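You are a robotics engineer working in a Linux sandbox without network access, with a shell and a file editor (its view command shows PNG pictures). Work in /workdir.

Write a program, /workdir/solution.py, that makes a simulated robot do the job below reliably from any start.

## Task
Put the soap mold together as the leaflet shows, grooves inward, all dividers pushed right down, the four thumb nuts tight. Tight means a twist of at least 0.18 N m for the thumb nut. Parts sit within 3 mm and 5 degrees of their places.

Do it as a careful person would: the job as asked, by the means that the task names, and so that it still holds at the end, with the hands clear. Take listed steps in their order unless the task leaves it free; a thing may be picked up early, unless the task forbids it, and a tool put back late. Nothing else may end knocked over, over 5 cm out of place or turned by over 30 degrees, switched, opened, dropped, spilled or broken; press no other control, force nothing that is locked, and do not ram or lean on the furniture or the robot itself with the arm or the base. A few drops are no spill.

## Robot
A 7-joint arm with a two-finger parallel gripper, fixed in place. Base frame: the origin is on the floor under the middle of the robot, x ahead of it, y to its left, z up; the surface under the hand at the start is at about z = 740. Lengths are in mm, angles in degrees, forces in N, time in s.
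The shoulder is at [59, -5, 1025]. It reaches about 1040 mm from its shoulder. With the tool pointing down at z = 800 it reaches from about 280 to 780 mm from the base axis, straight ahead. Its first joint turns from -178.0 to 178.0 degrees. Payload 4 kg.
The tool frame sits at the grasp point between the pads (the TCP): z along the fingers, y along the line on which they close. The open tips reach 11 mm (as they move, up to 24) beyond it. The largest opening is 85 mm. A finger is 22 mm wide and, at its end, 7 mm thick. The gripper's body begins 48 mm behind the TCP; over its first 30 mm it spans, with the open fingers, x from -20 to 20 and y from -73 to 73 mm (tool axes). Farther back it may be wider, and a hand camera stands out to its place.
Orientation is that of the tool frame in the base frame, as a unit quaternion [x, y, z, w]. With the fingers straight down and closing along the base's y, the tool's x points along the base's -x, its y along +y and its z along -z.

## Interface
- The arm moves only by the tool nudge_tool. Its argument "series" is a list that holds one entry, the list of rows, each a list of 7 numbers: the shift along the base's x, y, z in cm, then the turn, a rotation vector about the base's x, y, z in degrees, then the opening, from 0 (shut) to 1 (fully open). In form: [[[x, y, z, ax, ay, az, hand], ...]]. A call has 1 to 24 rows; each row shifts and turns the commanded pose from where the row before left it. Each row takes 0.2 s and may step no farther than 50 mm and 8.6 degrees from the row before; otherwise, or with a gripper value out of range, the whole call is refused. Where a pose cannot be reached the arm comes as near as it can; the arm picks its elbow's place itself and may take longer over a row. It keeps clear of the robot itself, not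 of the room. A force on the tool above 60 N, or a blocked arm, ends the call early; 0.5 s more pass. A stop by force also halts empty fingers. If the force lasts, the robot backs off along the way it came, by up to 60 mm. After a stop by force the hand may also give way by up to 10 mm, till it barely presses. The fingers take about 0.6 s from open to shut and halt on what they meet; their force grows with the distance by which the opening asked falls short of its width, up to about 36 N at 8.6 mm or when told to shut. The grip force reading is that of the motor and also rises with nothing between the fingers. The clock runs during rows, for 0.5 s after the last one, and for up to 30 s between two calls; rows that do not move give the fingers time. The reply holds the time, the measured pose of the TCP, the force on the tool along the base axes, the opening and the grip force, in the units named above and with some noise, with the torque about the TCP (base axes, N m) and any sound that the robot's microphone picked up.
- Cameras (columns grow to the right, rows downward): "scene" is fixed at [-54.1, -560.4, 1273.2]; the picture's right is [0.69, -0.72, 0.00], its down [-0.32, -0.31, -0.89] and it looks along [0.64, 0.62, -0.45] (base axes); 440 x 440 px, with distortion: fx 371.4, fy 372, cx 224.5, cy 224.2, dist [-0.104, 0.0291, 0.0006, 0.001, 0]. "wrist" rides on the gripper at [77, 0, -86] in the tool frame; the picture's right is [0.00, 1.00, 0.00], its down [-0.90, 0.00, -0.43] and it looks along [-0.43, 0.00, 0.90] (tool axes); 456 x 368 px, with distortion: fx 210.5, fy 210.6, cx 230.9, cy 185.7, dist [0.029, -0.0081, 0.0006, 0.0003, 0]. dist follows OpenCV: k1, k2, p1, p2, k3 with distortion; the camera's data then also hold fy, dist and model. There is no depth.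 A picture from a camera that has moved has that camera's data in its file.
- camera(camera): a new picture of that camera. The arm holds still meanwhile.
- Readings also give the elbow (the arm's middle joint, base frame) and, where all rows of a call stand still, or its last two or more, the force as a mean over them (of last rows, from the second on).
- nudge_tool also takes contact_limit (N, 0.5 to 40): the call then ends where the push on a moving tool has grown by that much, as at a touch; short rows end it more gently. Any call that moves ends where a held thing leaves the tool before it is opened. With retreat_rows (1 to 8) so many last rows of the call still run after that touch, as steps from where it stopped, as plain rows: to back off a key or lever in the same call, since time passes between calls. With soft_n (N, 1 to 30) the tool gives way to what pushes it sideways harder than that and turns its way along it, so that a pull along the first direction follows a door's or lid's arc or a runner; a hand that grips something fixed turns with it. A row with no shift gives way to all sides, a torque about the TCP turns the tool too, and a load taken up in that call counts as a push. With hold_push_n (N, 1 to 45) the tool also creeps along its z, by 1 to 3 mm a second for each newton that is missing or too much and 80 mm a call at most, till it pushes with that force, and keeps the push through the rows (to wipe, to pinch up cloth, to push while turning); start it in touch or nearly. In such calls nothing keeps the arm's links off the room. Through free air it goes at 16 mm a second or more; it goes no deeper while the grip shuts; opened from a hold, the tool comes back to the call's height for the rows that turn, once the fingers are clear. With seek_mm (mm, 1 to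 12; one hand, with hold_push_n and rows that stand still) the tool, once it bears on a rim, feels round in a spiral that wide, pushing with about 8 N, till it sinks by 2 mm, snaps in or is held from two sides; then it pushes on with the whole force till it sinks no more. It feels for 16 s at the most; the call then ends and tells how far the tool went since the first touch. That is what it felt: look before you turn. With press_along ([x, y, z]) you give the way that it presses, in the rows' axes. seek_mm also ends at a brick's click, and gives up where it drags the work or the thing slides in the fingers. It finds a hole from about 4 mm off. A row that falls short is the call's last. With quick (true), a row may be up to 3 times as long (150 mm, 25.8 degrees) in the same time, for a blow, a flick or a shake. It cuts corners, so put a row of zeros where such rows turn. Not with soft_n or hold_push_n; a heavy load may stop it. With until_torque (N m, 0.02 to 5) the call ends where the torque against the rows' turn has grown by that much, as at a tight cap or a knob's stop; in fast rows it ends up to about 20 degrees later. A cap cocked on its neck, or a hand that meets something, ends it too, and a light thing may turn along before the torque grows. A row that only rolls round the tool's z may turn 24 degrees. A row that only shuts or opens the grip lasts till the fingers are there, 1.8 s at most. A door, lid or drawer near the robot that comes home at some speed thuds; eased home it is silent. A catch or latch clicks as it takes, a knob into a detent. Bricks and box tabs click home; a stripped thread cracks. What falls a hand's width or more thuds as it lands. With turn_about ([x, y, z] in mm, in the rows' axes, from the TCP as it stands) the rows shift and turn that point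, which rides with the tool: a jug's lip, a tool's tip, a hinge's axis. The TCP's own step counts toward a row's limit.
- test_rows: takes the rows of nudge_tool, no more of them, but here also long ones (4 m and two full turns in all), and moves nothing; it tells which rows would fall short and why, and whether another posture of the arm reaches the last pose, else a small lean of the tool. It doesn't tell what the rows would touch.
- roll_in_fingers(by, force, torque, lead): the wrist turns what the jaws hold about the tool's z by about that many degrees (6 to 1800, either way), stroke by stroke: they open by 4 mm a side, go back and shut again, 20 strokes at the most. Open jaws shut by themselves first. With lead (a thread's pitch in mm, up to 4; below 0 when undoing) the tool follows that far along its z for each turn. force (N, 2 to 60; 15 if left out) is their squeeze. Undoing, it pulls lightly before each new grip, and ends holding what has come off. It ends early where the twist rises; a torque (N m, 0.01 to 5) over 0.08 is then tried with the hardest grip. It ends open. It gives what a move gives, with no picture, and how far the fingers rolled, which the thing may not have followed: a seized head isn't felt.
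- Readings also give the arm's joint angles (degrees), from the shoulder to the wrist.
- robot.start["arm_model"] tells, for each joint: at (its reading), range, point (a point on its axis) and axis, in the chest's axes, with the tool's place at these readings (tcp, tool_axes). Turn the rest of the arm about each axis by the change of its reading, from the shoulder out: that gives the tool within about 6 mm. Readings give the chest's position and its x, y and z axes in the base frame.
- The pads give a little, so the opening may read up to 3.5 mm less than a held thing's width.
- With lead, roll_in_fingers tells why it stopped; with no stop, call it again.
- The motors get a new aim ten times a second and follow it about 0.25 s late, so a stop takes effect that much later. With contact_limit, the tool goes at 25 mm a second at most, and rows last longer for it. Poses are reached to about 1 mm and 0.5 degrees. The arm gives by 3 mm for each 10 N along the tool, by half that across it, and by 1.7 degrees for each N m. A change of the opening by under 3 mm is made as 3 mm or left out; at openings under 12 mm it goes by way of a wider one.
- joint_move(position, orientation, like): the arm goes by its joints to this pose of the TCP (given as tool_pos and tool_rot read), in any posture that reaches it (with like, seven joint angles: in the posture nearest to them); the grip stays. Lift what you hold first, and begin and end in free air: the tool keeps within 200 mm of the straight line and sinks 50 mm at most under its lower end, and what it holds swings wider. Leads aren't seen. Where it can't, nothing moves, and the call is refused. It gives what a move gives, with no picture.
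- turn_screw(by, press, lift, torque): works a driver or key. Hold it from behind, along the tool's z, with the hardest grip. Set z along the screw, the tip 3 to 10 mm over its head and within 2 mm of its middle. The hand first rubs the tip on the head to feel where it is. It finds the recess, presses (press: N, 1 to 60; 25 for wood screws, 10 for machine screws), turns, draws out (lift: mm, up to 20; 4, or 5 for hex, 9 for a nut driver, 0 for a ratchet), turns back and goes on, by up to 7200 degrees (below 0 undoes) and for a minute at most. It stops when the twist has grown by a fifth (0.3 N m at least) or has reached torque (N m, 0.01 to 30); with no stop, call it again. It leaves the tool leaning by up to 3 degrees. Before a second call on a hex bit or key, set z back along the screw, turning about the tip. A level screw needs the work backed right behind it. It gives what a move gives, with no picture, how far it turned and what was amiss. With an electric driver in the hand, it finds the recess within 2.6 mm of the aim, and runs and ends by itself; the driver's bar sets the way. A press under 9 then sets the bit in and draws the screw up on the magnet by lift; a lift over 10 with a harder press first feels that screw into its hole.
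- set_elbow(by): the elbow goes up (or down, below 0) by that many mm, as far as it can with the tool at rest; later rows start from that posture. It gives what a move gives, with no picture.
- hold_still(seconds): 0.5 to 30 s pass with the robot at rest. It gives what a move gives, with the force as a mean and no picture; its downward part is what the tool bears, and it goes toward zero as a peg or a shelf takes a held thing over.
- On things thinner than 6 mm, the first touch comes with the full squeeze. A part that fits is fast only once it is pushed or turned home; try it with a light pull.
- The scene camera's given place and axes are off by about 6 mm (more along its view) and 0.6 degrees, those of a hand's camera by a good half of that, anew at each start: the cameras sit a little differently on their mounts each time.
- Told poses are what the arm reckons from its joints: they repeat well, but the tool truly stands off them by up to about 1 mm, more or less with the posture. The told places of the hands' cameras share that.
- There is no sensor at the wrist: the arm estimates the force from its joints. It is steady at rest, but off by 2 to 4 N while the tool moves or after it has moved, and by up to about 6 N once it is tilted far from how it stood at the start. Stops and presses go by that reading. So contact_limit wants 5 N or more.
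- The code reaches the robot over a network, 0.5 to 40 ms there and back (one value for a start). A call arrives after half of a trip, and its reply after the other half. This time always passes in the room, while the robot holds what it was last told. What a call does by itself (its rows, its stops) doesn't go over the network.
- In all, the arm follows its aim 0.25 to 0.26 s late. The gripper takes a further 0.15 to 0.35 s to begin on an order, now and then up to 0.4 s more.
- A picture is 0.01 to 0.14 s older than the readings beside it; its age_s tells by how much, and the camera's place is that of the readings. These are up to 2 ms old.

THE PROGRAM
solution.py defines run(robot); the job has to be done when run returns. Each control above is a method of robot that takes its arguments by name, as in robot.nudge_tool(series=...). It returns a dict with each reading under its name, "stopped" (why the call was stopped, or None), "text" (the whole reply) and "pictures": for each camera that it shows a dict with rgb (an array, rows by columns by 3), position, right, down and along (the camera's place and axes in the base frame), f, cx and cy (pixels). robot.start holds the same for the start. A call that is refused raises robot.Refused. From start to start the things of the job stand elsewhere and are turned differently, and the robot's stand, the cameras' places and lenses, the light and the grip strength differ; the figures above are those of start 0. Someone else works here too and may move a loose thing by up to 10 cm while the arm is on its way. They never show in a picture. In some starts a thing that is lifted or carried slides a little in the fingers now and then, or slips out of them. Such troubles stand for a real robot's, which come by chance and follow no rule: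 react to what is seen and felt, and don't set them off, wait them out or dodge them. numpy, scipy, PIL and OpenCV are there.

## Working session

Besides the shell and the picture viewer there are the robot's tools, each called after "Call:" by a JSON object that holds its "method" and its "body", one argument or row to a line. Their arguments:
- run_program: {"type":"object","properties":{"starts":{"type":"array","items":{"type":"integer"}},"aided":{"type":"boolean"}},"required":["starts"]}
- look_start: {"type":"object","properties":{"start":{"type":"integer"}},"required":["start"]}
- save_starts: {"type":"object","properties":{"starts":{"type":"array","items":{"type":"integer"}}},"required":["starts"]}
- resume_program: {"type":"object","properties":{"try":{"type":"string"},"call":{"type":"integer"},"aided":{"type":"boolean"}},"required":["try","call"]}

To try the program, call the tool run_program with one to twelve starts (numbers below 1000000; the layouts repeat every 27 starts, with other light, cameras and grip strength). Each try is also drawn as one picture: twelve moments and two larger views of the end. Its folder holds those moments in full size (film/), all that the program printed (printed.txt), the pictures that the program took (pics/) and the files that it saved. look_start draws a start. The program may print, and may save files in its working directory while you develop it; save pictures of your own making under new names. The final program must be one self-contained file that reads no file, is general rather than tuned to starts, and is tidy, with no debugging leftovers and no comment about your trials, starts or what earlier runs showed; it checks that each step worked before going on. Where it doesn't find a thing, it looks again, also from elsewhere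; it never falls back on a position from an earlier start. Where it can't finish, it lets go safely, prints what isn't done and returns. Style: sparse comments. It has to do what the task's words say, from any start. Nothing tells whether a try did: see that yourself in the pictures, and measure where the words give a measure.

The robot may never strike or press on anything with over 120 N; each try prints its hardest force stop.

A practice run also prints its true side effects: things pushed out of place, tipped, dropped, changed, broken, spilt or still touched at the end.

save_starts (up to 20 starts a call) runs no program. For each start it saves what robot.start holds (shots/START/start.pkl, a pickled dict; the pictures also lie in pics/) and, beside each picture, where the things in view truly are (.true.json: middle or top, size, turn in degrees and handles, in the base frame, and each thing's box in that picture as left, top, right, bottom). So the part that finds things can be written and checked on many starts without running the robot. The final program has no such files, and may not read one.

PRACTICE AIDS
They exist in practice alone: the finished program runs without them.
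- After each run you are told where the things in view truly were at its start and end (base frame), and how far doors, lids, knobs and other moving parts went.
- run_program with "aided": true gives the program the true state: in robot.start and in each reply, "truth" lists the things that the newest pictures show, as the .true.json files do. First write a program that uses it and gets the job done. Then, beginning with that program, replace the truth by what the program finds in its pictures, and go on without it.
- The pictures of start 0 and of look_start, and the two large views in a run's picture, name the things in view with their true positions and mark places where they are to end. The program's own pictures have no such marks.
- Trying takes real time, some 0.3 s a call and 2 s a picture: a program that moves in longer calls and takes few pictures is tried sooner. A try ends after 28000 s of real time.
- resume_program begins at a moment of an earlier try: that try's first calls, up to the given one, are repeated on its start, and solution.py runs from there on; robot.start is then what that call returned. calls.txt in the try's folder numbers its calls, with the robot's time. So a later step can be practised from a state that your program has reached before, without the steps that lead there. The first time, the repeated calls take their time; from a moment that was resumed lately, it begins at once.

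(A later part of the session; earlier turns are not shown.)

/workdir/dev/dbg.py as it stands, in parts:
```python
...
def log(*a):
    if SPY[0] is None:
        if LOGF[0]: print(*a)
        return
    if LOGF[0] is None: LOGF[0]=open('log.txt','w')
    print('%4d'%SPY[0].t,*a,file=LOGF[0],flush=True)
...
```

Call:
{"method": "run_program", "body": {
  "starts": [1,3,4,6,8,9,11,12],
  "aided": true
}}

```text
start 1: the program ran to its end; ended at 1091 s after 751 calls; force stops 0; side effects: none; picture: runs/021_start1/film.png
truly, at the start (base frame, mm): mold base middle [550.0, 96.0, 793.0], turned -90.0 degrees; grooved side middle [515.0, 296.0, 771.0], turned -180.0 degrees; mold end middle [515.0, 406.0, 771.0], turned -180.0 degrees; long divider middle [515.0, -104.0, 771.0], turned 0.0 degrees; clamp batten middle [570.0, 547.0, 753.0], turned -64.0 degrees; grooved side middle [635.0, 338.0, 771.0], turned 3.0 degrees; mold end middle [515.0, 451.0, 771.0], turned 0.0 degrees; long divider middle [515.0, -142.0, 771.0], turned 0.0 degrees; clamp batten middle [462.0, -298.0, 754.0], turned -88.0 degrees; cross divider middle [515.0, -180.0, 771.0], turned 0.0 degrees; cross divider middle [515.0, -218.0, 771.0], turned 0.0 degrees; cross divider middle [515.0, -256.0, 771.0], turned 0.0 degrees; thumb nut middle [395.0, 173.0, 756.0], turned 84.0 degrees; thumb nut middle [328.0, 154.0, 747.0], turned 157.0 degrees; thumb nut middle [336.0, 88.0, 751.0], turned 168.0 degrees; thumb nut middle [368.0, 39.0, 756.0], turned -115.0 degrees
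truly, at the end (base frame, mm): mold base middle [550.0, 96.0, 793.0], turned -90.0 degrees; grooved side middle [643.0, 95.0, 789.0], turned 90.0 degrees; mold end middle [551.0, 211.0, 789.0], turned 180.0 degrees; long divider middle [577.0, 95.0, 789.0], turned 90.0 degrees; clamp batten middle [570.0, 547.0, 753.0], turned -64.0 degrees; grooved side middle [458.0, 95.0, 789.0], turned -90.0 degrees; mold end middle [549.0, -20.0, 789.0], turned 0.0 degrees; long divider middle [521.0, 95.0, 789.0], turned 90.0 degrees; clamp batten middle [462.0, -298.0, 754.0], turned -88.0 degrees; cross divider middle [550.0, 95.0, 789.0], turned 0.0 degrees; cross divider middle [550.0, 151.0, 789.0], turned 0.0 degrees; cross divider middle [549.0, 39.0, 789.0], turned 0.0 degrees; thumb nut middle [395.0, 173.0, 756.0], turned 84.0 degrees; thumb nut middle [328.0, 154.0, 747.0], turned 157.0 degrees; thumb nut middle [335.0, 88.0, 751.0], turned 167.0 degrees; thumb nut middle [368.0, 39.0, 756.0], turned -115.0 degrees
truly, parts that move: stock room door turns from 0 (shut) to 100 (open) degrees: 92 at the start, 92 to 92 on the way, 92 at the end; stock room door lever turns from 0 (shut) to 40 (open) degrees: -0 at the start, -0 to -0 on the way, -0 at the end
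ok

start 3: the program ran to its end; ended at 1455 s after 677 calls; force stops 0; side effects: none; picture: runs/021_start3/film.png
truly, at the start (base frame, mm): mold base middle [655.0, 132.0, 793.0], turned -92.0 degrees; grooved side middle [626.0, 333.0, 771.0], turned 178.0 degrees; mold end middle [629.0, 443.0, 771.0], turned 178.0 degrees; long divider middle [614.0, -67.0, 771.0], turned -2.0 degrees; clamp batten middle [611.0, 621.0, 745.0], turned -90.0 degrees; grooved side middle [628.0, 388.0, 771.0], turned -2.0 degrees; mold end middle [631.0, 488.0, 771.0], turned -2.0 degrees; long divider middle [613.0, -105.0, 771.0], turned -2.0 degrees; clamp batten middle [607.0, -279.0, 754.0], turned -92.0 degrees; cross divider middle [611.0, -143.0, 771.0], turned -2.0 degrees; cross divider middle [610.0, -181.0, 771.0], turned -2.0 degrees; cross divider middle [609.0, -219.0, 771.0], turned -2.0 degrees; thumb nut middle [528.0, 254.0, 756.0], turned -175.0 degrees; thumb nut middle [463.0, 205.0, 756.0], turned 62.0 degrees; thumb nut middle [474.0, 147.0, 756.0], turned -97.0 degrees; thumb nut middle [492.0, 32.0, 756.0], turned -92.0 degrees
truly, at the end (base frame, mm): mold base middle [619.0, 133.0, 793.0], turned -92.0 degrees; grooved side middle [526.0, 135.0, 789.0], turned -92.0 degrees; mold end middle [621.0, 247.0, 789.0], turned 178.0 degrees; long divider middle [614.0, -67.0, 771.0], turned -2.0 degrees; clamp batten middle [611.0, 621.0, 745.0], turned -90.0 degrees; grooved side middle [710.0, 130.0, 789.0], turned 88.0 degrees; mold end middle [619.0, 319.0, 754.0], turned -2.0 degrees; long divider middle [613.0, -105.0, 771.0], turned -2.0 degrees; clamp batten middle [607.0, -279.0, 754.0], turned -92.0 degrees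; cross divider middle [612.0, -143.0, 771.0], turned -2.0 degrees; cross divider middle [610.0, -181.0, 771.0], turned -2.0 degrees; cross divider middle [609.0, -219.0, 771.0], turned -2.0 degrees; thumb nut middle [486.0, 327.0, 756.0], turned -137.0 degrees; thumb nut middle [463.0, 205.0, 756.0], turned 62.0 degrees; thumb nut middle [474.0, 147.0, 756.0], turned -97.0 degrees; thumb nut middle [471.0, -143.0, 756.0], turned -94.0 degrees
trouble the fingers did not get hold of the end

start 4: the program ran to its end; ended at 1321 s after 836 calls; force stops 0; side effects: mould cross1 on the floor; picture: runs/021_start4/film.png
truly, at the start (base frame, mm): mold base middle [551.0, 180.0, 793.0], turned 95.0 degrees; grooved side middle [515.0, 396.0, 771.0], turned -180.0 degrees; mold end middle [515.0, 506.0, 771.0], turned -180.0 degrees; long divider middle [515.0, -4.0, 771.0], turned 0.0 degrees; clamp batten middle [505.0, 666.0, 745.0], turned 89.0 degrees; grooved side middle [515.0, 451.0, 771.0], turned 0.0 degrees; mold end middle [515.0, 551.0, 771.0], turned 0.0 degrees; long divider middle [515.0, -42.0, 771.0], turned 0.0 degrees; clamp batten middle [549.0, -284.0, 745.0], turned 87.0 degrees; cross divider middle [515.0, -80.0, 771.0], turned 0.0 degrees; cross divider middle [515.0, -118.0, 771.0], turned 0.0 degrees; cross divider middle [515.0, -156.0, 771.0], turned 0.0 degrees; thumb nut middle [401.0, 331.0, 756.0], turned 29.0 degrees; thumb nut middle [390.0, 231.0, 756.0], turned -90.0 degrees; thumb nut middle [338.0, 161.0, 752.0], turned 173.0 degrees; thumb nut middle [374.0, 111.0, 756.0], turned 88.0 degrees
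truly, at the end (base frame, mm): mold base middle [549.0, 185.0, 793.0], turned 94.0 degrees; grooved side middle [456.0, 180.0, 789.0], turned -86.0 degrees; mold end middle [540.0, 301.0, 789.0], turned -176.0 degrees; long divider middle [576.0, 187.0, 789.0], turned 94.0 degrees; clamp batten middle [505.0, 666.0, 745.0], turned 89.0 degrees; grooved side middle [641.0, 192.0, 789.0], turned 94.0 degrees; mold end middle [556.0, 71.0, 789.0], turned 4.0 degrees; long divider middle [520.0, 183.0, 789.0], turned 94.0 degrees; clamp batten middle [549.0, -284.0, 745.0], turned 87.0 degrees; cross divider middle [43.0, 265.0, 2.0], turned -165.0 degrees; cross divider middle [548.0, 185.0, 789.0], turned 4.0 degrees; cross divider middle [544.0, 241.0, 789.0], turned 4.0 degrees; thumb nut middle [401.0, 331.0, 756.0], turned 29.0 degrees; thumb nut middle [390.0, 232.0, 756.0], turned -89.0 degrees; thumb nut middle [337.0, 161.0, 752.0], turned 174.0 degrees; thumb nut middle [374.0, 111.0, 756.0], turned 88.0 degrees
ok

start 6: the program ran to its end; ended at 1098 s after 677 calls; force stops 0; side effects: none; picture: runs/021_start6/film.png
truly, at the start (base frame, mm): mold base middle [659.0, 193.0, 793.0], turned -90.0 degrees; grooved side middle [623.0, 393.0, 771.0], turned -180.0 degrees; mold end middle [623.0, 503.0, 771.0], turned -180.0 degrees; long divider middle [624.0, -7.0, 771.0], turned 0.0 degrees; clamp batten middle [534.0, 643.0, 753.0], turned 115.0 degrees; grooved side middle [623.0, 448.0, 771.0], turned 0.0 degrees; mold end middle [623.0, 548.0, 771.0], turned 0.0 degrees; long divider middle [624.0, -45.0, 771.0], turned 0.0 degrees; clamp batten middle [664.0, -306.0, 750.0], turned 127.0 degrees; cross divider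 middle [624.0, -83.0, 771.0], turned 0.0 degrees; cross divider middle [624.0, -121.0, 771.0], turned 0.0 degrees; cross divider middle [624.0, -159.0, 771.0], turned 0.0 degrees; thumb nut middle [466.0, 259.0, 756.0], turned 75.0 degrees; thumb nut middle [481.0, 202.0, 756.0], turned -17.0 degrees; thumb nut middle [465.0, 139.0, 756.0], turned -105.0 degrees; thumb nut middle [525.0, 118.0, 756.0], turned 180.0 degrees
truly, at the end (base frame, mm): mold base middle [616.0, 404.0, 793.0], turned 176.0 degrees; grooved side middle [623.0, 495.0, 789.0], turned 176.0 degrees; mold end middle [616.0, 633.0, 772.0], turned -180.0 degrees; long divider middle [618.0, 123.0, 771.0], turned 0.0 degrees; clamp batten middle [526.0, 780.0, 745.0], turned 90.0 degrees; grooved side middle [609.0, 312.0, 789.0], turned 176.0 degrees; mold end middle [615.0, 678.0, 772.0], turned 0.0 degrees; long divider middle [618.0, 85.0, 771.0], turned 0.0 degrees; clamp batten middle [675.0, -239.0, 745.0], turned 146.0 degrees; cross divider middle [619.0, 47.0, 771.0], turned 0.0 degrees; cross divider middle [619.0, 9.0, 771.0], turned 0.0 degrees; cross divider middle [619.0, -29.0, 771.0], turned 0.0 degrees; thumb nut middle [476.0, 643.0, 756.0], turned 66.0 degrees; thumb nut middle [477.0, 42.0, 756.0], turned -20.0 degrees; thumb nut middle [478.0, -29.0, 756.0], turned -106.0 degrees; thumb nut middle [518.0, -88.0, 756.0], turned 180.0 degrees
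trouble the mold stands out of reach

start 8: the program ran to its end; ended at 961 s after 536 calls; force stops 0; side effects: none; picture: runs/021_start8/film.png
truly, at the start (base frame, mm): mold base middle [650.0, 96.0, 793.0], turned -90.0 degrees; grooved side middle [602.0, 300.0, 771.0], turned -4.0 degrees; mold end middle [615.0, 406.0, 771.0], turned 180.0 degrees; long divider middle [615.0, -104.0, 771.0], turned 0.0 degrees; clamp batten middle [615.0, 546.0, 752.0], turned 101.0 degrees; grooved side middle [615.0, 351.0, 771.0], turned 0.0 degrees; mold end middle [615.0, 451.0, 771.0], turned 0.0 degrees; long divider middle [615.0, -142.0, 771.0], turned 0.0 degrees; clamp batten middle [644.0, -398.0, 751.0], turned 139.0 degrees; cross divider middle [615.0, -180.0, 771.0], turned 0.0 degrees; cross divider middle [615.0, -218.0, 771.0], turned 0.0 degrees; cross divider middle [615.0, -256.0, 771.0], turned 0.0 degrees; thumb nut middle [517.0, 249.0, 756.0], turned 30.0 degrees; thumb nut middle [513.0, 186.0, 756.0], turned -118.0 degrees; thumb nut middle [458.0, 47.0, 756.0], turned -157.0 degrees; thumb nut middle [490.0, -9.0, 756.0], turned -90.0 degrees
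truly, at the end (base frame, mm): mold base middle [633.0, 96.0, 793.0], turned -90.0 degrees; grooved side middle [541.0, 97.0, 789.0], turned -90.0 degrees; mold end middle [632.0, 211.0, 789.0], turned 180.0 degrees; long divider middle [615.0, -104.0, 771.0], turned 0.0 degrees; clamp batten middle [615.0, 546.0, 752.0], turned 101.0 degrees; grooved side middle [724.0, 95.0, 789.0], turned 90.0 degrees; mold end middle [625.0, 55.0, 813.0], turned -3.0 degrees; long divider middle [615.0, -142.0, 771.0], turned 0.0 degrees; clamp batten middle [644.0, -398.0, 751.0], turned 139.0 degrees; cross divider middle [615.0, -180.0, 771.0], turned 0.0 degrees; cross divider middle [615.0, -218.0, 771.0], turned 0.0 degrees; cross divider middle [615.0, -256.0, 771.0], turned 0.0 degrees; thumb nut middle [485.0, 276.0, 756.0], turned 28.0 degrees; thumb nut middle [476.0, 186.0, 756.0], turned -113.0 degrees; thumb nut middle [458.0, 47.0, 756.0], turned -157.0 degrees; thumb nut middle [490.0, -9.0, 756.0], turned -90.0 degrees
trouble the end is not where it was

start 9: the program ran to its end; ended at 622 s after 370 calls; force stops 0; side effects: none; picture: runs/021_start9/film.png
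truly, at the start (base frame, mm): mold base middle [550.0, 96.0, 793.0], turned -90.0 degrees; grooved side middle [515.0, 296.0, 771.0], turned 180.0 degrees; mold end middle [515.0, 406.0, 771.0], turned 180.0 degrees; long divider middle [515.0, -104.0, 771.0], turned 0.0 degrees; clamp batten middle [566.0, 513.0, 754.0], turned 77.0 degrees; grooved side middle [515.0, 351.0, 771.0], turned 0.0 degrees; mold end middle [515.0, 451.0, 771.0], turned 0.0 degrees; long divider middle [515.0, -142.0, 771.0], turned 0.0 degrees; clamp batten middle [517.0, -390.0, 750.0], turned -124.0 degrees; cross divider middle [515.0, -180.0, 771.0], turned 0.0 degrees; cross divider middle [515.0, -218.0, 771.0], turned 0.0 degrees; cross divider middle [515.0, -256.0, 771.0], turned 0.0 degrees; thumb nut middle [347.0, 203.0, 756.0], turned 66.0 degrees; thumb nut middle [335.0, 110.0, 750.0], turned 125.0 degrees; thumb nut middle [333.0, 55.0, 750.0], turned 56.0 degrees; thumb nut middle [407.0, 9.0, 756.0], turned -135.0 degrees
truly, at the end (base frame, mm): mold base middle [551.0, 96.0, 793.0], turned -90.0 degrees; grooved side middle [459.0, 95.0, 789.0], turned -90.0 degrees; mold end middle [552.0, 211.0, 789.0], turned -179.0 degrees; long divider middle [579.0, 96.0, 789.0], turned 90.0 degrees; clamp batten middle [566.0, 513.0, 754.0], turned 77.0 degrees; grooved side middle [644.0, 97.0, 789.0], turned -90.0 degrees; mold end middle [550.0, -19.0, 789.0], turned 1.0 degrees; long divider middle [515.0, -142.0, 771.0], turned 0.0 degrees; clamp batten middle [517.0, -391.0, 750.0], turned -124.0 degrees; cross divider middle [515.0, -180.0, 771.0], turned 0.0 degrees; cross divider middle [515.0, -218.0, 771.0], turned 0.0 degrees; cross divider middle [515.0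, -256.0, 771.0], turned 0.0 degrees; thumb nut middle [347.0, 203.0, 756.0], turned 66.0 degrees; thumb nut middle [335.0, 110.0, 749.0], turned 125.0 degrees; thumb nut middle [333.0, 56.0, 749.0], turned 54.0 degrees; thumb nut middle [407.0, 9.0, 756.0], turned -135.0 degrees
ok

start 11: the program ran to its end; ended at 1059 s after 682 calls; force stops 0; side effects: none; picture: runs/021_start11/film.png
truly, at the start (base frame, mm): mold base middle [711.0, 102.0, 793.0], turned -89.0 degrees; grooved side middle [672.0, 302.0, 771.0], turned -179.0 degrees; mold end middle [671.0, 412.0, 771.0], turned -179.0 degrees; long divider middle [679.0, -98.0, 771.0], turned 1.0 degrees; clamp batten middle [633.0, 517.0, 754.0], turned -91.0 degrees; grooved side middle [671.0, 357.0, 771.0], turned 1.0 degrees; mold end middle [670.0, 457.0, 771.0], turned 1.0 degrees; long divider middle [680.0, -136.0, 771.0], turned 1.0 degrees; clamp batten middle [654.0, -394.0, 751.0], turned -27.0 degrees; cross divider middle [680.0, -174.0, 771.0], turned 1.0 degrees; cross divider middle [681.0, -212.0, 771.0], turned 1.0 degrees; cross divider middle [682.0, -250.0, 771.0], turned 1.0 degrees; thumb nut middle [518.0, 197.0, 756.0], turned 110.0 degrees; thumb nut middle [550.0, 135.0, 756.0], turned -89.0 degrees; thumb nut middle [482.0, 97.0, 747.0], turned 157.0 degrees; thumb nut middle [537.0, 52.0, 756.0], turned -96.0 degrees
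truly, at the end (base frame, mm): mold base middle [634.0, 101.0, 793.0], turned -89.0 degrees; grooved side middle [541.0, 100.0, 789.0], turned -89.0 degrees; mold end middle [630.0, 217.0, 789.0], turned -179.0 degrees; long divider middle [661.0, 102.0, 789.0], turned 92.0 degrees; clamp batten middle [633.0, 517.0, 754.0], turned -91.0 degrees; grooved side middle [727.0, 103.0, 789.0], turned -89.0 degrees; mold end middle [637.0, -14.0, 789.0], turned 1.0 degrees; long divider middle [605.0, 101.0, 789.0], turned -88.0 degrees; clamp batten middle [654.0, -394.0, 751.0], turned -27.0 degrees; cross divider middle [633.0, 101.0, 789.0], turned 1.0 degrees; cross divider middle [632.0, 157.0, 789.0], turned 1.0 degrees; cross divider middle [635.0, 45.0, 789.0], turned 1.0 degrees; thumb nut middle [531.0, 419.0, 756.0], turned 111.0 degrees; thumb nut middle [533.0, 289.0, 756.0], turned -27.0 degrees; thumb nut middle [482.0, 97.0, 747.0], turned 157.0 degrees; thumb nut middle [539.0, -190.0, 756.0], turned -109.0 degrees
ok

start 12: the program ran to its end; ended at 1690 s after 839 calls; force stops 0; side effects: none; picture: runs/021_start12/film.png
truly, at the start (base frame, mm): mold base middle [558.0, 189.0, 793.0], turned -90.0 degrees; grooved side middle [522.0, 389.0, 771.0], turned -180.0 degrees; mold end middle [522.0, 499.0, 771.0], turned -180.0 degrees; long divider middle [523.0, -11.0, 771.0], turned 0.0 degrees; clamp batten middle [437.0, 640.0, 751.0], turned -93.0 degrees; grooved side middle [522.0, 444.0, 771.0], turned 0.0 degrees; mold end middle [522.0, 544.0, 771.0], turned 0.0 degrees; long divider middle [523.0, -49.0, 771.0], turned 0.0 degrees; clamp batten middle [579.0, -233.0, 754.0], turned 89.0 degrees; cross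 divider middle [524.0, -87.0, 771.0], turned 0.0 degrees; cross divider middle [524.0, -125.0, 771.0], turned 0.0 degrees; cross divider middle [524.0, -163.0, 771.0], turned 0.0 degrees; thumb nut middle [365.0, 265.0, 756.0], turned -29.0 degrees; thumb nut middle [331.0, 208.0, 747.0], turned -156.0 degrees; thumb nut middle [386.0, 143.0, 756.0], turned 99.0 degrees; thumb nut middle [332.0, 136.0, 747.0], turned -7.0 degrees
truly, at the end (base frame, mm): mold base middle [558.0, 189.0, 793.0], turned -90.0 degrees; grooved side middle [466.0, 188.0, 789.0], turned -90.0 degrees; mold end middle [557.0, 304.0, 789.0], turned -180.0 degrees; long divider middle [585.0, 188.0, 789.0], turned 90.0 degrees; clamp batten middle [437.0, 642.0, 750.0], turned -92.0 degrees; grooved side middle [651.0, 190.0, 789.0], turned 90.0 degrees; mold end middle [558.0, 74.0, 789.0], turned 1.0 degrees; long divider middle [415.0, 180.0, 751.0], turned 96.0 degrees; clamp batten middle [579.0, -233.0, 754.0], turned 89.0 degrees; cross divider middle [524.0, -87.0, 771.0], turned 0.0 degrees; cross divider middle [524.0, -125.0, 771.0], turned 0.0 degrees; cross divider middle [524.0, -163.0, 771.0], turned 0.0 degrees; thumb nut middle [365.0, 265.0, 756.0], turned -29.0 degrees; thumb nut middle [331.0, 208.0, 747.0], turned -156.0 degrees; thumb nut middle [370.0, 143.0, 756.0], turned 122.0 degrees; thumb nut middle [332.0, 136.0, 747.0], turned -7.0 degrees
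trouble the mold is not in sight
```

```bash
cd /workdir; cat > dev/ev.sh <<'EOF'
#!/bin/bash
cd /workdir; for d in runs/$1_start${2:-*}; do echo "--- $d"; grep -vE "TEXT (taken|joints|stopped|stops)|twist at the wrist" $d/log.txt | grep -E "RETRY|TROUBLE|FAILED|PRESS [^n]|REGRIP|screwed.*False|SOUND|STOP|SHORT|TEXT|INJECT|DROPPED|READY|DRAG|LAG" | sed -E "s/\{'name': '[a-z ]*', //; s/'size': \[[^]]*\], //; s/ +/ /g" | cut -c1-${W:-120} | head -${N:-14}; done
EOF
N=40 W=210 dev/ev.sh 021 '[1369]'
```

```text
--- runs/021_start1
 67 RETRY the fingers did not get hold of the side
 86 RETRY the fingers did not get hold of the side
 105 RETRY the fingers did not get hold of the side
 124 RETRY the fingers did not get hold of the side
 147 INJECT side 9 16
 147 RETRY injected
 159 DROPPED [501.6 108.7 920.6]
 294 STOP stopped in row 4: the held thing left the tool; the commanded pose is now the measured one
 294 RETRY a part slipped out of the fingers
 306 DROPPED [550.6 296.4 829.5] side [515.8 295.9 750.2] yaw -179.94 rp [-0.6 0. ] sup 0.89/937 | true d [-0.2 0.7 1.7] yaw 180 tilt 0
 471 INJECT long divider 10 16
 471 RETRY injected
 484 DROPPED [626.3 71.5 914.5] long divider [599.2 32.1 801.1] yaw 89.65 rp [-89.1 13.1] sup 0.81/655 | true d [-0.3 -0.7 0.1] yaw 90 tilt 90
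 506 READY long divider [598.9 32.1 801.4] yaw 89.72 rp [-89.2 12.9] sup 0.80/263 | true d [-0.6 -0.8 0.4] yaw 90 tilt 90 (array([ 0. , -20.9 , 22.54, -90.12, -0. , -0. ]), np.float64(61.00807084994673), 0.0) T
 533 READY long divider [470. 156.1 814.9] yaw 29.51 rp [-90. 0.] sup 0.79/281 | true d [-0.1 -0.3 0.8] yaw 29 tilt 90 (array([ -35. , -9.18, 43.19, -168. , -0. , -0. ]), np.float64(38.71205217359834), 22.5) Fa
 801 TEXT heard: thud
 801 INJECT cross divider 4 11
 801 RETRY injected
 815 DROPPED [539.9 -58. 915.1] cross divider [552.8 105.5 748.7] yaw 0.16 rp [ 0.1 -0. ] sup 1.00/30 | true d [ 3.8 9.5 -17.8] yaw 0 tilt 1
 818 READY cross divider [551.8 104.3 747.5] yaw 0.18 rp [ 0.1 -0.3] sup 0.58/136 | true d [ 2.7 8.2 -19. ] yaw 0 tilt 1 None False
 824 DRAG cross divider [551.8 104.3 747.5] yaw 0.18 rp [ 0.1 -0.3] sup 0.58/136 | true d [ 2.7 8.2 -19. ] yaw 0 tilt 1 [ 0.1 -30. 0. ]
 850 READY cross divider [541.8 90.6 751. ] yaw 0.05 rp [-0.1 0.1] sup 0.61/92 | true d [ -7.2 -4.4 -16.5] yaw 0 tilt 2 None False
 857 DRAG cross divider [541.8 90.6 751. ] yaw 0.05 rp [-0.1 0.1] sup 0.61/92 | true d [ -7.2 -4.4 -16.5] yaw 0 tilt 2 [ 21.23 -21.19 0. ]
 884 RETRY the cross divider is not where it was
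 924 RETRY the cross divider is not where it was
 978 READY cross divider [ 523.5 -185.6 764.9] yaw 4.18 rp [-90.1 -0.2] sup 0.87/326 | true d [-0.2 -0.2 -0.2] yaw 4 tilt 90 (array([-55. , -20.92, 22.47, -89.92, 0. , 0. ]), np.float64(61.005423714061024), 11.
1003 READY cross divider [469.9 156.1 814.7] yaw 29.61 rp [-90.3 -0.1] sup 0.86/244 | true d [-0.2 -0.4 0.5] yaw 30 tilt 90 (array([ -35. , -9.18, 43.19, -168. , -0. , -0. ]), np.float64(38.71205217359834), 22.
--- runs/021_start3
 117 READY nut [527.3 253.8 749.1] yaw 0.00 rp [ 0. -0.] sup 0.91/86 | true d [-0.7 -0.2 0.6] yaw -175 tilt 0 (array([ 0. , 0. , 25.53, 180. , -0. , -0. ]), 42, 0) False
 141 READY nut [490.6 32.2 749.2] yaw 0.00 rp [-0. 0.] sup 0.95/88 | true d [-1.4 0.2 0.7] yaw -92 tilt 0 (array([ -0. , -0. , 25.53, -180. , 0. , -0. ]), 42, 0) False
 305 TEXT heard: thud
 305 INJECT end 5 14
 305 RETRY injected
 317 DROPPED [612.9 232.1 914.6] end [615.7 285.9 752.2] yaw 177.41 rp [86.9 0. ] sup 0.78/536 | true d [-0.3 0.4 -0.6] yaw -3 tilt 90
 336 READY end [614.8 285.3 753.2] yaw -2.66 rp [-89.6 -0. ] sup 0.87/231 | true d [-1.1 -0.2 -0.7] yaw -3 tilt 90 None False
 343 DRAG end [614.8 285.3 753.2] yaw -2.66 rp [-89.6 -0. ] sup 0.87/231 | true d [-1.1 -0.2 -0.7] yaw -3 tilt 90 [22.17 20.21 0. ]
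 361 READY end [615.4 286.1 753.7] yaw 177.50 rp [88.9 0. ] sup 0.90/343 | true d [-1.6 0.6 0.1] yaw -3 tilt 90 None False
 376 DRAG end [615.4 286.1 753.7] yaw 177.50 rp [88.9 0. ] sup 0.90/343 | true d [-1.6 0.6 0.1] yaw -3 tilt 90 [ 1.31 29.97 0. ]
 395 READY end [617.3 330.8 753.6] yaw -2.54 rp [89.4 -0.2] sup 0.90/321 | true d [-1.7 0.3 -0.1] yaw -3 tilt 90 None False
 412 DRAG end [617.3 330.8 753.6] yaw -2.54 rp [89.4 -0.2] sup 0.90/321 | true d [-1.7 0.3 -0.1] yaw -3 tilt 90 [ 1.33 29.97 0. ]
 430 READY end [617.3 331.8 753.9] yaw -2.53 rp [89.8 -0.2] sup 0.94/323 | true d [-1.7 0.3 0. ] yaw -3 tilt 90 None False
 446 DRAG end [617.3 331.8 753.9] yaw -2.53 rp [89.8 -0.2] sup 0.94/323 | true d [-1.7 0.3 0. ] yaw -3 tilt 90 [22.13 20.25 0. ]
 464 READY end [615.4 287.2 753.8] yaw 177.36 rp [89.1 -0.2] sup 0.90/362 | true d [-1.6 -0.3 0.2] yaw -3 tilt 90 None False
 479 DRAG end [615.4 287.2 753.8] yaw 177.36 rp [89.1 -0.2] sup 0.90/362 | true d [-1.6 -0.3 0.2] yaw -3 tilt 90 [ 1.38 29.97 0. ]
 497 READY end [617.7 332.2 754.1] yaw -2.59 rp [89. 0.1] sup 0.90/323 | true d [-1.3 -0.2 0.5] yaw -3 tilt 90 None False
 513 DRAG end [617.7 332.2 754.1] yaw -2.59 rp [89. 0.1] sup 0.90/323 | true d [-1.3 -0.2 0.5] yaw -3 tilt 90 [ 1.36 29.97 0. ]
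 526 RETRY the end cannot be taken
 535 READY end [617.7 333. 754.1] yaw -2.63 rp [89.7 0.1] sup 0.88/321 | true d [-1.4 -0.5 0.2] yaw -3 tilt 90 None False
 551 DRAG end [617.7 333. 754.1] yaw -2.63 rp [89.7 0.1] sup 0.88/321 | true d [-1.4 -0.5 0.2] yaw -3 tilt 90 [22.16 20.22 0. ]
 569 READY end [615.8 288. 753.9] yaw 177.29 rp [89.5 -0.2] sup 0.90/363 | true d [-1.1 -0.5 0.1] yaw -3 tilt 90 None False
 584 DRAG end [615.8 288. 753.9] yaw 177.29 rp [89.5 -0.2] sup 0.90/363 | true d [-1.1 -0.5 0.1] yaw -3 tilt 90 [22.19 20.19 0. ]
 602 READY end [615.9 288.7 753.8] yaw 177.45 rp [89.1 -0.1] sup 0.90/369 | true d [-1.1 0.2 0.2] yaw -3 tilt 90 None False
 616 DRAG end [615.9 288.7 753.8] yaw 177.45 rp [89.1 -0.1] sup 0.90/369 | true d [-1.1 0.2 0.2] yaw -3 tilt 90 [22.14 20.25 0. ]
 635 READY end [616. 288.9 754.3] yaw 177.42 rp [89.4 -0.3] sup 0.89/364 | true d [-1. 0.3 0.5] yaw -3 tilt 90 None False
 650 DRAG end [616. 288.9 754.3] yaw 177.42 rp [89.4 -0.3] sup 0.89/364 | true d [-1. 0.3 0.5] yaw -3 tilt 90 [ 1.35 29.97 0. ]
 668 READY end [617.8 333.8 754.5] yaw -2.54 rp [89.1 -0. ] sup 0.90/323 | true d [-1.2 0.4 0.9] yaw -3 tilt 90 None False
 684 DRAG end [617.8 333.8 754.5] yaw -2.54 rp [89.1 -0. ] sup 0.90/323 | true d [-1.2 0.4 0.9] yaw -3 tilt 90 [ 1.33 29.97 0. ]
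 702 READY end [617.7 334. 753.8] yaw -2.54 rp [89.5 -0.1] sup 0.90/323 | true d [-1.3 -0.5 -0. ] yaw -3 tilt 90 None False
 717 DRAG end [617.7 334. 753.8] yaw -2.54 rp [89.5 -0.1] sup 0.90/323 | true d [-1.3 -0.5 -0. ] yaw -3 tilt 90 [ 1.33 29.97 0. ]
 730 RETRY the end cannot be taken
 740 READY end [617.6 334.6 754.1] yaw -2.52 rp [89.1 -0. ] sup 0.91/323 | true d [-1.3 0.1 0.4] yaw -3 tilt 90 None False
 757 DRAG end [617.6 334.6 754.1] yaw -2.52 rp [89.1 -0. ] sup 0.91/323 | true d [-1.3 0.1 0.4] yaw -3 tilt 90 [ 1.32 29.97 0. ]
 775 READY end [617.7 335.3 754.6] yaw -2.54 rp [89.3 0. ] sup 0.92/321 | true d [-1.3 -0.1 0.8] yaw -2 tilt 90 None False
 790 DRAG end [617.7 335.3 754.6] yaw -2.54 rp [89.3 0. ] sup 0.92/321 | true d [-1.3 -0.1 0.8] yaw -2 tilt 90 [22.13 20.25 0. ]
 808 READY end [616.1 290.5 753.7] yaw 177.46 rp [89.2 -0.1] sup 0.89/364 | true d [-0.9 -0. 0. ] yaw -2 tilt 90 None False
 823 DRAG end [616.1 290.5 753.7] yaw 177.46 rp [89.2 -0.1] sup 0.89/364 | true d [-0.9 -0. 0. ] yaw -2 tilt 90 [22.13 20.25 0. ]
 841 READY end [616.1 290.6 754.1] yaw 177.49 rp [89.8 -0.2] sup 0.89/364 | true d [-0.9 0.1 0.2] yaw -2 tilt 90 None False
 857 DRAG end [616.1 290.6 754.1] yaw 177.49 rp [89.8 -0.2] sup 0.89/364 | true d [-0.9 0.1 0.2] yaw -2 tilt 90 [ 1.31 29.97 0. ]
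--- runs/021_start6
 123 READY nut [480.1 202.3 749.2] yaw 0.00 rp [0. 0.] sup 0.86/88 | true d [-0.9 0.3 0.7] yaw -17 tilt 0 (array([ -0. , 0. , 25.53, 180. , 0. , 0. ]), 42, 0) False
 146 READY nut [464.5 138.9 748.9] yaw 0.00 rp [0. 0.] sup 0.91/84 | true d [-0.5 -0.1 0.4] yaw -105 tilt 0 (array([ -0. , 0. , 25.53, 180. , 0. , 0. ]), 42, 0) False
 171 READY nut [465.1 259. 749.2] yaw 0.00 rp [0. 0.] sup 0.94/84 | true d [-0.9 -0. 0.7] yaw 75 tilt 0 (array([ -0. , 0. , 25.53, 180. , 0. , 0. ]), 42, 0) False
 195 READY nut [523.3 118.6 749. ] yaw 0.00 rp [ 0. -0.] sup 0.90/88 | true d [-1.7 0.6 0.5] yaw 180 tilt 0 (array([ 0. , 0. , 25.53, 180. , -0. , -0. ]), 42, 0) False
 281 FAILED 'centre': [683.0, 194.0, 832.0], 'yaw': 90.0, 'tilt': 4, 'foot_top_z': [800.0, 864.0]} mine [682.73 194.94 834.88]
 286 STOP stopped in row 13: the held thing left the tool; the commanded pose is now the measured one
 286 RETRY a part slipped out of the fingers
 302 DROPPED [552.6 242.8 966.2] side [615.5 185.3 767. ] yaw -147.11 rp [-4.3 0.4] sup 0.53/752 | true d [33.3 23.8 0.5] yaw 33 tilt 0
 332 RETRY the side is not where it was
 405 STOP stopped in row 6: the held thing left the tool; the commanded pose is now the measured one
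 405 RETRY a part slipped out of the fingers
 420 DROPPED [611.6 178.4 924.4]
 664 FAILED 'centre': [607.0, 143.0, 859.0], 'yaw': 27.0, 'tilt': 0, 'foot_top_z': [837.0, 882.0]} mine [607.83 144.49 855.27]
 680 REGRIP 20.0
 769 FAILED 'centre': [603.0, 138.0, 859.0], 'yaw': 25.0, 'tilt': 0, 'foot_top_z': [837.0, 882.0]} mine [604.29 139.04 856.24]
 930 FAILED 'centre': [609.0, 142.0, 859.0], 'yaw': 26.0, 'tilt': 0, 'foot_top_z': [837.0, 882.0]} mine [612.42 143.38 856.18]
 961 RETRY the mold keeps moving
1050 RETRY the side has its grooves outward
1061 READY side [613.4 144. 767. ] yaw -154.41 rp [ 0. -0.] sup 0.78/401 | true d [0.4 0. 0.5] yaw -154 tilt 0 (array([ -33.61, -0.37, 37.17, -22.2 , -168.62, -1.94]), np.float64(42.60040584168636), 25.0) False
1073 STOP stopped in row 14: the arm was blocked (hand on something outside); the commanded pose is now the measured one
1073 RETRY the arm was stopped on its way
1075 STOP stopped in row 7: the held thing left the tool; the commanded pose is now the measured one
1075 RETRY a part slipped out of the fingers
1080 LAG [ 7.17 -7.73 10.24 0.92 -0.8 -0.55]
1098 DROPPED [644.7 336.2 903.3]
1098 RETRY the mold stands out of reach
1098 TROUBLE the mold stands out of reach
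--- runs/021_start9
 68 TEXT heard: thud
 68 INJECT side 7 16
 68 RETRY injected
 80 DROPPED [492.7 185. 917. ] side [490.9 196.2 767.2] yaw -135.43 rp [0. 0.1] sup 0.94/698 | true d [0.9 1.1 0.7] yaw -136 tilt 0
 177 INJECT side 13 16
 177 RETRY injected
 190 DROPPED [644.7 143.8 916.9] side [689.7 103.4 766.6] yaw -110.95 rp [74.3 -5.2] sup 0.89/1217 | true d [0.7 0.7 0.6] yaw 69 tilt 106
 216 READY side [689.3 103.6 766.7] yaw -110.97 rp [74.3 -5.3] sup 0.88/645 | true d [0.4 1. 0.7] yaw 69 tilt 106 None False
 222 DRAG side [689.3 103.6 766.7] yaw -110.97 rp [74.3 -5.3] sup 0.88/645 | true d [0.4 1. 0.7] yaw 69 tilt 106 [10.74 28.01 0. ]
 238 READY side [689.9 103.5 766.8] yaw -111.00 rp [74.4 -5.3] sup 0.89/600 | true d [0.9 0.9 0.8] yaw 69 tilt 106 None False
 256 DRAG side [689.9 103.5 766.8] yaw -111.00 rp [74.4 -5.3] sup 0.89/600 | true d [0.9 0.9 0.8] yaw 69 tilt 106 [-27.41 -12.2 0. ]
 273 READY side [672.5 95.5 777.9] yaw 69.16 rp [-89.2 0.2] sup 0.84/501 | true d [0.5 1.5 1.2] yaw 69 tilt 90 (array([ 0. , -12.6 , 22.67, -90.77, -0. , -0. ]), np.float64(61.26305582824622), 0.0) True
 493 INJECT long divider 12 16
 493 RETRY injected
 507 DROPPED [644.2 97.5 915.1] long divider [618.6 50.3 813.5] yaw 73.52 rp [-87.9 0.2] sup 0.86/651 | true d [0. 0.7 0.3] yaw 73 tilt 90
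 528 READY long divider [618.6 50.5 814.4] yaw 73.55 rp [-89.6 0. ] sup 0.79/296 | true d [0. 0.8 0.5] yaw 73 tilt 90 (array([ 20. , -17.96, 40.34, -156. , -0. , -0. ]), np.float64(56.60629787682202), 30.0) Fal
```

```bash
cd /workdir && N=30 W=150 dev/ev.sh 021 '[48]'; N=26 W=150 dev/ev.sh 021 '1[12]'; grep -E "RETRY|gripped" runs/021_start3/log.txt | tail -8 | cut -c1-200
```

```text
--- runs/021_start4
 200 TEXT heard: thud
 200 INJECT end 4 10
 200 RETRY injected
 213 DROPPED [533.4 339.2 916.2] end [525.3 412.3 748.8] yaw -178.83 rp [-0.6 -0.1] sup 0.87/646 | true d [0.4 0.1 0.3] yaw -179 tilt 0
 419 FAILED 'centre': [522.0, 178.0, 830.0], 'yaw': 95.0, 'tilt': 2, 'foot_top_z': [803.0, 857.0]} mine [522.09 177.34 829.95]
 478 TEXT heard: thud
 478 INJECT cross divider 3 11
 478 RETRY injected
 492 DROPPED [534.4 58.2 914.9] cross divider [518.6 -46.8 765.6] yaw 5.50 rp [-91.1 0.3] sup 0.87/464 | true d [-0.6 -0.4 0.1] yaw 6 tilt 90
 512 READY cross divider [518.9 -46.5 764.6] yaw 5.50 rp [-90.5 -0. ] sup 0.90/330 | true d [-0.3 -0.1 -0.6] yaw 6 tilt 90 (array([ 0. , -20.74, 22.31
 533 TEXT heard: thud, thud
 550 RETRY the cross divider is not where it was
 608 STOP stopped in row 9: the held thing left the tool; the commanded pose is now the measured one
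 608 TEXT heard: thud
 608 RETRY a part slipped out of the fingers
 621 DROPPED [539.5 84.3 914.9] cross divider [527.2 -22.4 765.7] yaw 1.14 rp [-91.7 0.2] sup 0.87/438 | true d [-0.3 0.1 0.1] yaw 1 tilt 90
 678 READY cross divider [527.1 -22.3 764.8] yaw 1.11 rp [-89.9 -0. ] sup 0.91/318 | true d [-0.4 0.2 -0.2] yaw 1 tilt 90 None False
 684 DRAG cross divider [527.1 -22.3 764.8] yaw 1.11 rp [-89.9 -0. ] sup 0.91/318 | true d [-0.4 0.2 -0.2] yaw 1 tilt 90 [29.99 0.58 0. ]
 703 READY cross divider [539.6 -22.3 760.8] yaw 0.46 rp [-89.8 -5.3] sup 0.93/351 | true d [-0.6 0.2 -0.2] yaw 1 tilt 90 (array([ 60.78, -23.07, 22.5
 739 READY cross divider [463.6 234.8 813.8] yaw 35.18 rp [-90.1 -0.1] sup 0.87/245 | true d [-0.3 0.2 -0.2] yaw 35 tilt 90 (array([-35. , 0. , 44.16,
 889 INJECT cross divider 8 14
 889 RETRY injected
 901 DROPPED [543.3 189.4 914.4] cross divider [533. 69.9 814.3] yaw 2.78 rp [-89.5 -0.1] sup 0.83/425 | true d [-0.1 0.4 0.5] yaw 3 tilt 90
 965 READY cross divider [532.8 70.1 814. ] yaw 2.71 rp [-90. -0.2] sup 0.84/312 | true d [-0.3 0.6 0. ] yaw 3 tilt 90 (array([-30. , -20.94, 22.51, -
 977 STOP stopped in row 4: the held thing left the tool; the commanded pose is now the measured one
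 977 RETRY a part slipped out of the fingers
 991 DROPPED [501.4 90.7 876.3] cross divider [534.6 73.8 814.5] yaw 14.52 rp [-90.5 0.2] sup 0.87/493 | true d [-0.1 0.5 0.3] yaw 15 tilt 90
1031 READY cross divider [534.4 73.8 813.8] yaw 14.47 rp [-90.2 -0.2] sup 0.88/296 | true d [-0.3 0.6 -0.2] yaw 15 tilt 90 (array([-55. , -20.89, 22.4
1044 STOP stopped in row 4: the held thing left the tool; the commanded pose is now the measured one
1044 RETRY a part slipped out of the fingers
--- runs/021_start8
 114 READY nut [513.1 186.4 749. ] yaw 0.00 rp [ 0. -0.] sup 0.78/94 | true d [0.1 0.4 0.5] yaw -118 tilt 0 (array([ 0. , 0. , 25.53, 180. , -0. , -0.
 136 READY nut [517.2 249.4 748.9] yaw 0.00 rp [-0. -0.] sup 0.74/83 | true d [0.2 0.4 0.4] yaw 30 tilt 0 (array([ 0. , -0. , 25.53, -180. , -0. , 0. 
 302 INJECT end 12 15
 302 RETRY injected
 313 DROPPED [630.2 -6.7 915. ]
 367 READY end [754.7 89.4 751.1] yaw 89.69 rp [-25.7 0.4] sup 0.72/138 | true d [119. 34.6 -41.6] yaw -3 tilt 17 None False
 380 DRAG end [754.7 89.4 751.1] yaw 89.69 rp [-25.7 0.4] sup 0.72/138 | true d [119. 34.6 -41.6] yaw -3 tilt 17 [30. -0.16 0. ]
 432 READY end [752.3 126.6 765.8] yaw 89.85 rp [-25.9 -0.5] sup 0.62/156 | true d [108.5 -84.6 -3. ] yaw 180 tilt 0 None False
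 444 DRAG end [752.3 126.6 765.8] yaw 89.85 rp [-25.9 -0.5] sup 0.62/156 | true d [108.5 -84.6 -3. ] yaw 180 tilt 0 [30. -0.08 0. ]
 491 READY end [780.1 126.5 766.2] yaw -90.81 rp [25.8 -1.8] sup 0.44/329 | true d [137.3 -83.8 -2.5] yaw 180 tilt 0 (array([ -11.63, 22.55, 50.65, -7
 513 RETRY the fingers did not get hold of the end
 558 RETRY the end is not where it was
 620 RETRY the end is not where it was
 673 READY end [751.8 98.5 765.9] yaw 89.86 rp [-27. 0.8] sup 0.62/161 | true d [116.6 43.8 -27.1] yaw -3 tilt 17 None False
 684 DRAG end [751.8 98.5 765.9] yaw 89.86 rp [-27. 0.8] sup 0.62/161 | true d [116.6 43.8 -27.1] yaw -3 tilt 17 [30. -0.07 0. ]
 694 LAG [ 3.38 -0. 0.56 0.2 0.27 0.01]
 720 RETRY the end is not where it was
 775 RETRY the end is not where it was
 826 READY end [750.5 84.7 769.1] yaw 90.04 rp [-26.8 -0.3] sup 0.52/128 | true d [115.3 29.6 -23.8] yaw -3 tilt 17 None False
 837 DRAG end [750.5 84.7 769.1] yaw 90.04 rp [-26.8 -0.3] sup 0.52/128 | true d [115.3 29.6 -23.8] yaw -3 tilt 17 [30. 0.02 0. ]
 851 READY end [751. 83.9 766.3] yaw 89.92 rp [-27.3 -0.5] sup 0.58/149 | true d [115.7 28.7 -26.7] yaw -3 tilt 17 None False
 863 DRAG end [751. 83.9 766.3] yaw 89.92 rp [-27.3 -0.5] sup 0.58/149 | true d [115.7 28.7 -26.7] yaw -3 tilt 17 [30. -0.04 0. ]
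 890 READY end [781.6 83.6 759.3] yaw -90.49 rp [25.6 -0.8] sup 0.52/333 | true d [146.9 29. -33.4] yaw -3 tilt 17 (array([ 35. , 17.88, 40.15, 0. , 1
 911 RETRY the fingers did not get hold of the end
 918 LAG [ 3.14 -1.61 0.96 -0.12 0.18 -0.17]
 961 RETRY the end is not where it was
 961 TROUBLE the end is not where it was
--- runs/021_start11
 116 READY nut [518.7 197.7 749. ] yaw 0.00 rp [0. 0.] sup 0.91/91 | true d [0.7 0.7 0.5] yaw 110 tilt 0 (array([ -0. , 0. , 25.53, 180. , 0. , 0. ]),
 140 READY nut [550.8 134.8 748.9] yaw 0.00 rp [ 0. -0.] sup 0.98/90 | true d [ 0.8 -0.2 0.4] yaw -89 tilt 0 (array([ 0. , 0. , 25.53, 180. , -0. , -0
 143 RETRY the nut is not where it was
 154 READY nut [537.3 52.7 749. ] yaw 15.00 rp [-0. -0.] sup 0.98/80 | true d [0.3 0.7 0.5] yaw -96 tilt 0 (array([ 0. , -0. , 25.53, -180. , -0. , 0.
 182 READY nut [545.2 210.7 748.9] yaw -15.00 rp [-0. -0.] sup 0.87/86 | true d [0.2 0.7 0.4] yaw -86 tilt 0 (array([ 0. , -0. , 25.53, -180. , -0. , 
 252 INJECT side 21 38
 252 RETRY injected
 263 DROPPED [693.8 181.7 916. ] side [674.6 134.7 791.9] yaw 22.33 rp [-85.1 10.6] sup 0.85/702 | true d [ 1.4 -0.4 -0.3] yaw -158 tilt 95
 288 READY side [674.2 134.6 791.6] yaw 22.36 rp [-84.5 10.4] sup 0.89/276 | true d [ 1.1 -0.5 -0.4] yaw -158 tilt 95 (array([ -35. , -17.73, 39.83, -
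 534 INJECT long divider 11 16
 534 RETRY injected
 547 DROPPED [548.6 88.2 914.7] long divider [612.8 60.4 794.8] yaw 91.96 rp [-87.9 11.4] sup 0.81/588 | true d [ 1.3 -0.3 -0.6] yaw 92 tilt 90
 565 READY long divider [612.6 60.6 795.9] yaw 91.85 rp [-88.8 11.2] sup 0.81/287 | true d [ 1.1 -0. 0.1] yaw 92 tilt 90 (array([ -30. , -20.67, 22.74
 579 RETRY the fingers did not get hold of the long divider
 610 RETRY the long divider is not where it was
 674 READY long divider [640.6 64.4 795.4] yaw 92.57 rp [-88.5 11. ] sup 0.77/289 | true d [ 1.2 -0.5 -0.2] yaw 93 tilt 90 (array([ 30. , -20.52, 22.8
 701 READY long divider [542.9 41.4 814.4] yaw -178.71 rp [-90.5 -0.2] sup 0.92/359 | true d [ 1.5 -0.1 0.2] yaw -179 tilt 90 (array([ 35. , -9.18, 43
 907 TEXT heard: thud
 907 INJECT cross divider 4 11
 907 RETRY injected
 920 DROPPED [653.9 -52.8 915.8] cross divider [ 672.5 -143.4 764.9] yaw 2.55 rp [-91.2 0.5] sup 0.83/396 | true d [ 0.5 0.1 -0.6] yaw 3 tilt 90
 941 READY cross divider [ 672.7 -143.6 764.6] yaw 2.73 rp [-90.2 0.3] sup 0.89/330 | true d [ 0.6 -0.1 -0.5] yaw 3 tilt 90 (array([-30. , -20.85, 22.
 966 READY cross divider [552.3 159.8 813.8] yaw 30.92 rp [-90.1 0.1] sup 0.87/245 | true d [ 0.7 0.1 -0.2] yaw 31 tilt 90 (array([-50. , 0. , 44.16, 
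--- runs/021_start12
 129 TEXT heard: thud
 129 INJECT side 9 16
 129 RETRY injected
 141 DROPPED [630.4 280.6 916.5] side [587.8 300.1 768.2] yaw 52.96 rp [0.3 0. ] sup 0.94/850 | true d [-0.1 -0. 1.7] yaw 53 tilt 0
 280 INJECT end 12 15
 280 RETRY injected
 291 DROPPED [555.9 87.6 915.3] end [624.6 156.3 795. ] yaw -89.70 rp [-33.5 0.1] sup 0.46/493 | true d [85.1 55.4 17.8] yaw 1 tilt 90
 319 READY end [552.1 123.5 796.8] yaw 0.58 rp [89.7 12.7] sup 0.86/219 | true d [ 0.3 -0. 0.6] yaw 1 tilt 90 (array([-35. , 17.88, 40.15, 156. , 0. ,
 345 REGRIP 9.9
 488 TEXT heard: thud
 488 INJECT long divider 14 16
 488 RETRY injected
 501 DROPPED [465. 188.4 914.8] long divider [392.5 177.6 751.5] yaw 96.00 rp [90.2 0. ] sup 0.90/739 | true d [-0.1 -0.1 0.4] yaw 96 tilt 90
 521 READY long divider [392.9 177.8 751.8] yaw 96.04 rp [92.1 0. ] sup 0.89/427 | true d [ 0.2 0.1 -0. ] yaw 96 tilt 90 None False
 524 DRAG long divider [392.9 177.8 751.8] yaw 96.04 rp [92.1 0. ] sup 0.89/427 | true d [ 0.2 0.1 -0. ] yaw 96 tilt 90 [-3.16 29.83 0. ]
 540 READY long divider [392.8 178.1 752.9] yaw 96.08 rp [93.4 -0.1] sup 0.90/359 | true d [0.1 0.5 0.5] yaw 96 tilt 90 None False
 553 DRAG long divider [392.8 178.1 752.9] yaw 96.08 rp [93.4 -0.1] sup 0.90/359 | true d [0.1 0.5 0.5] yaw 96 tilt 90 [-3.18 29.83 0. ]
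 569 READY long divider [392.9 178. 753. ] yaw 96.06 rp [93.3 -0. ] sup 0.90/359 | true d [0.3 0.4 0.7] yaw 96 tilt 90 None False
 583 DRAG long divider [392.9 178. 753. ] yaw 96.06 rp [93.3 -0. ] sup 0.90/359 | true d [0.3 0.4 0.7] yaw 96 tilt 90 [ 3.17 -29.83 0. ]
 598 READY long divider [392.9 177.8 752. ] yaw 95.98 rp [92.3 -0. ] sup 0.88/444 | true d [0.3 0.2 0.1] yaw 96 tilt 90 None False
 610 DRAG long divider [392.9 177.8 752. ] yaw 95.98 rp [92.3 -0. ] sup 0.88/444 | true d [0.3 0.2 0.1] yaw 96 tilt 90 [-3.13 29.84 0. ]
 626 READY long divider [392.6 177.8 753.9] yaw 96.08 rp [93.7 -0.2] sup 0.87/343 | true d [-0. 0.2 1.5] yaw 96 tilt 90 None False
 640 DRAG long divider [392.6 177.8 753.9] yaw 96.08 rp [93.7 -0.2] sup 0.87/343 | true d [-0. 0.2 1.5] yaw 96 tilt 90 [-3.18 29.83 0. ]
 655 READY long divider [392.9 177.8 752.2] yaw 95.95 rp [91.9 0.1] sup 0.93/424 | true d [0.3 0.1 0.5] yaw 96 tilt 90 None False
 669 DRAG long divider [392.9 177.8 752.2] yaw 95.95 rp [91.9 0.1] sup 0.93/424 | true d [0.3 0.1 0.5] yaw 96 tilt 90 [-3.11 29.84 0. ]
 679 RETRY the long divider cannot be taken
 730 RETRY the end cannot be taken
 938 RETRY the end cannot be taken
1152 RETRY the end cannot be taken
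1367 RETRY the end cannot be taken
1393   gripped [587.7 321.  780.4] err [-0.53  1.39  8.72] [-0.22  0.24 -0.26] F [1.7, 2.0, 2.0] [-0.22, 0.36, -0.11] w 54.4 0.1 stopped in row 6: the force on the tool changed by as much as was asked
1395 RETRY the fingers did not get hold of the end
1452   gripped [563.5 321.7 781. ] err [0.02 0.44 8.87] [-0.36 -0.08 -0.2 ] F [1.8, 2.6, 2.6] [-0.34, 0.15, -0.04] w 54.1 0.2 stopped in row 6: the force on the tool changed by as much as was asked; t
1454 RETRY the fingers did not get hold of the end
```

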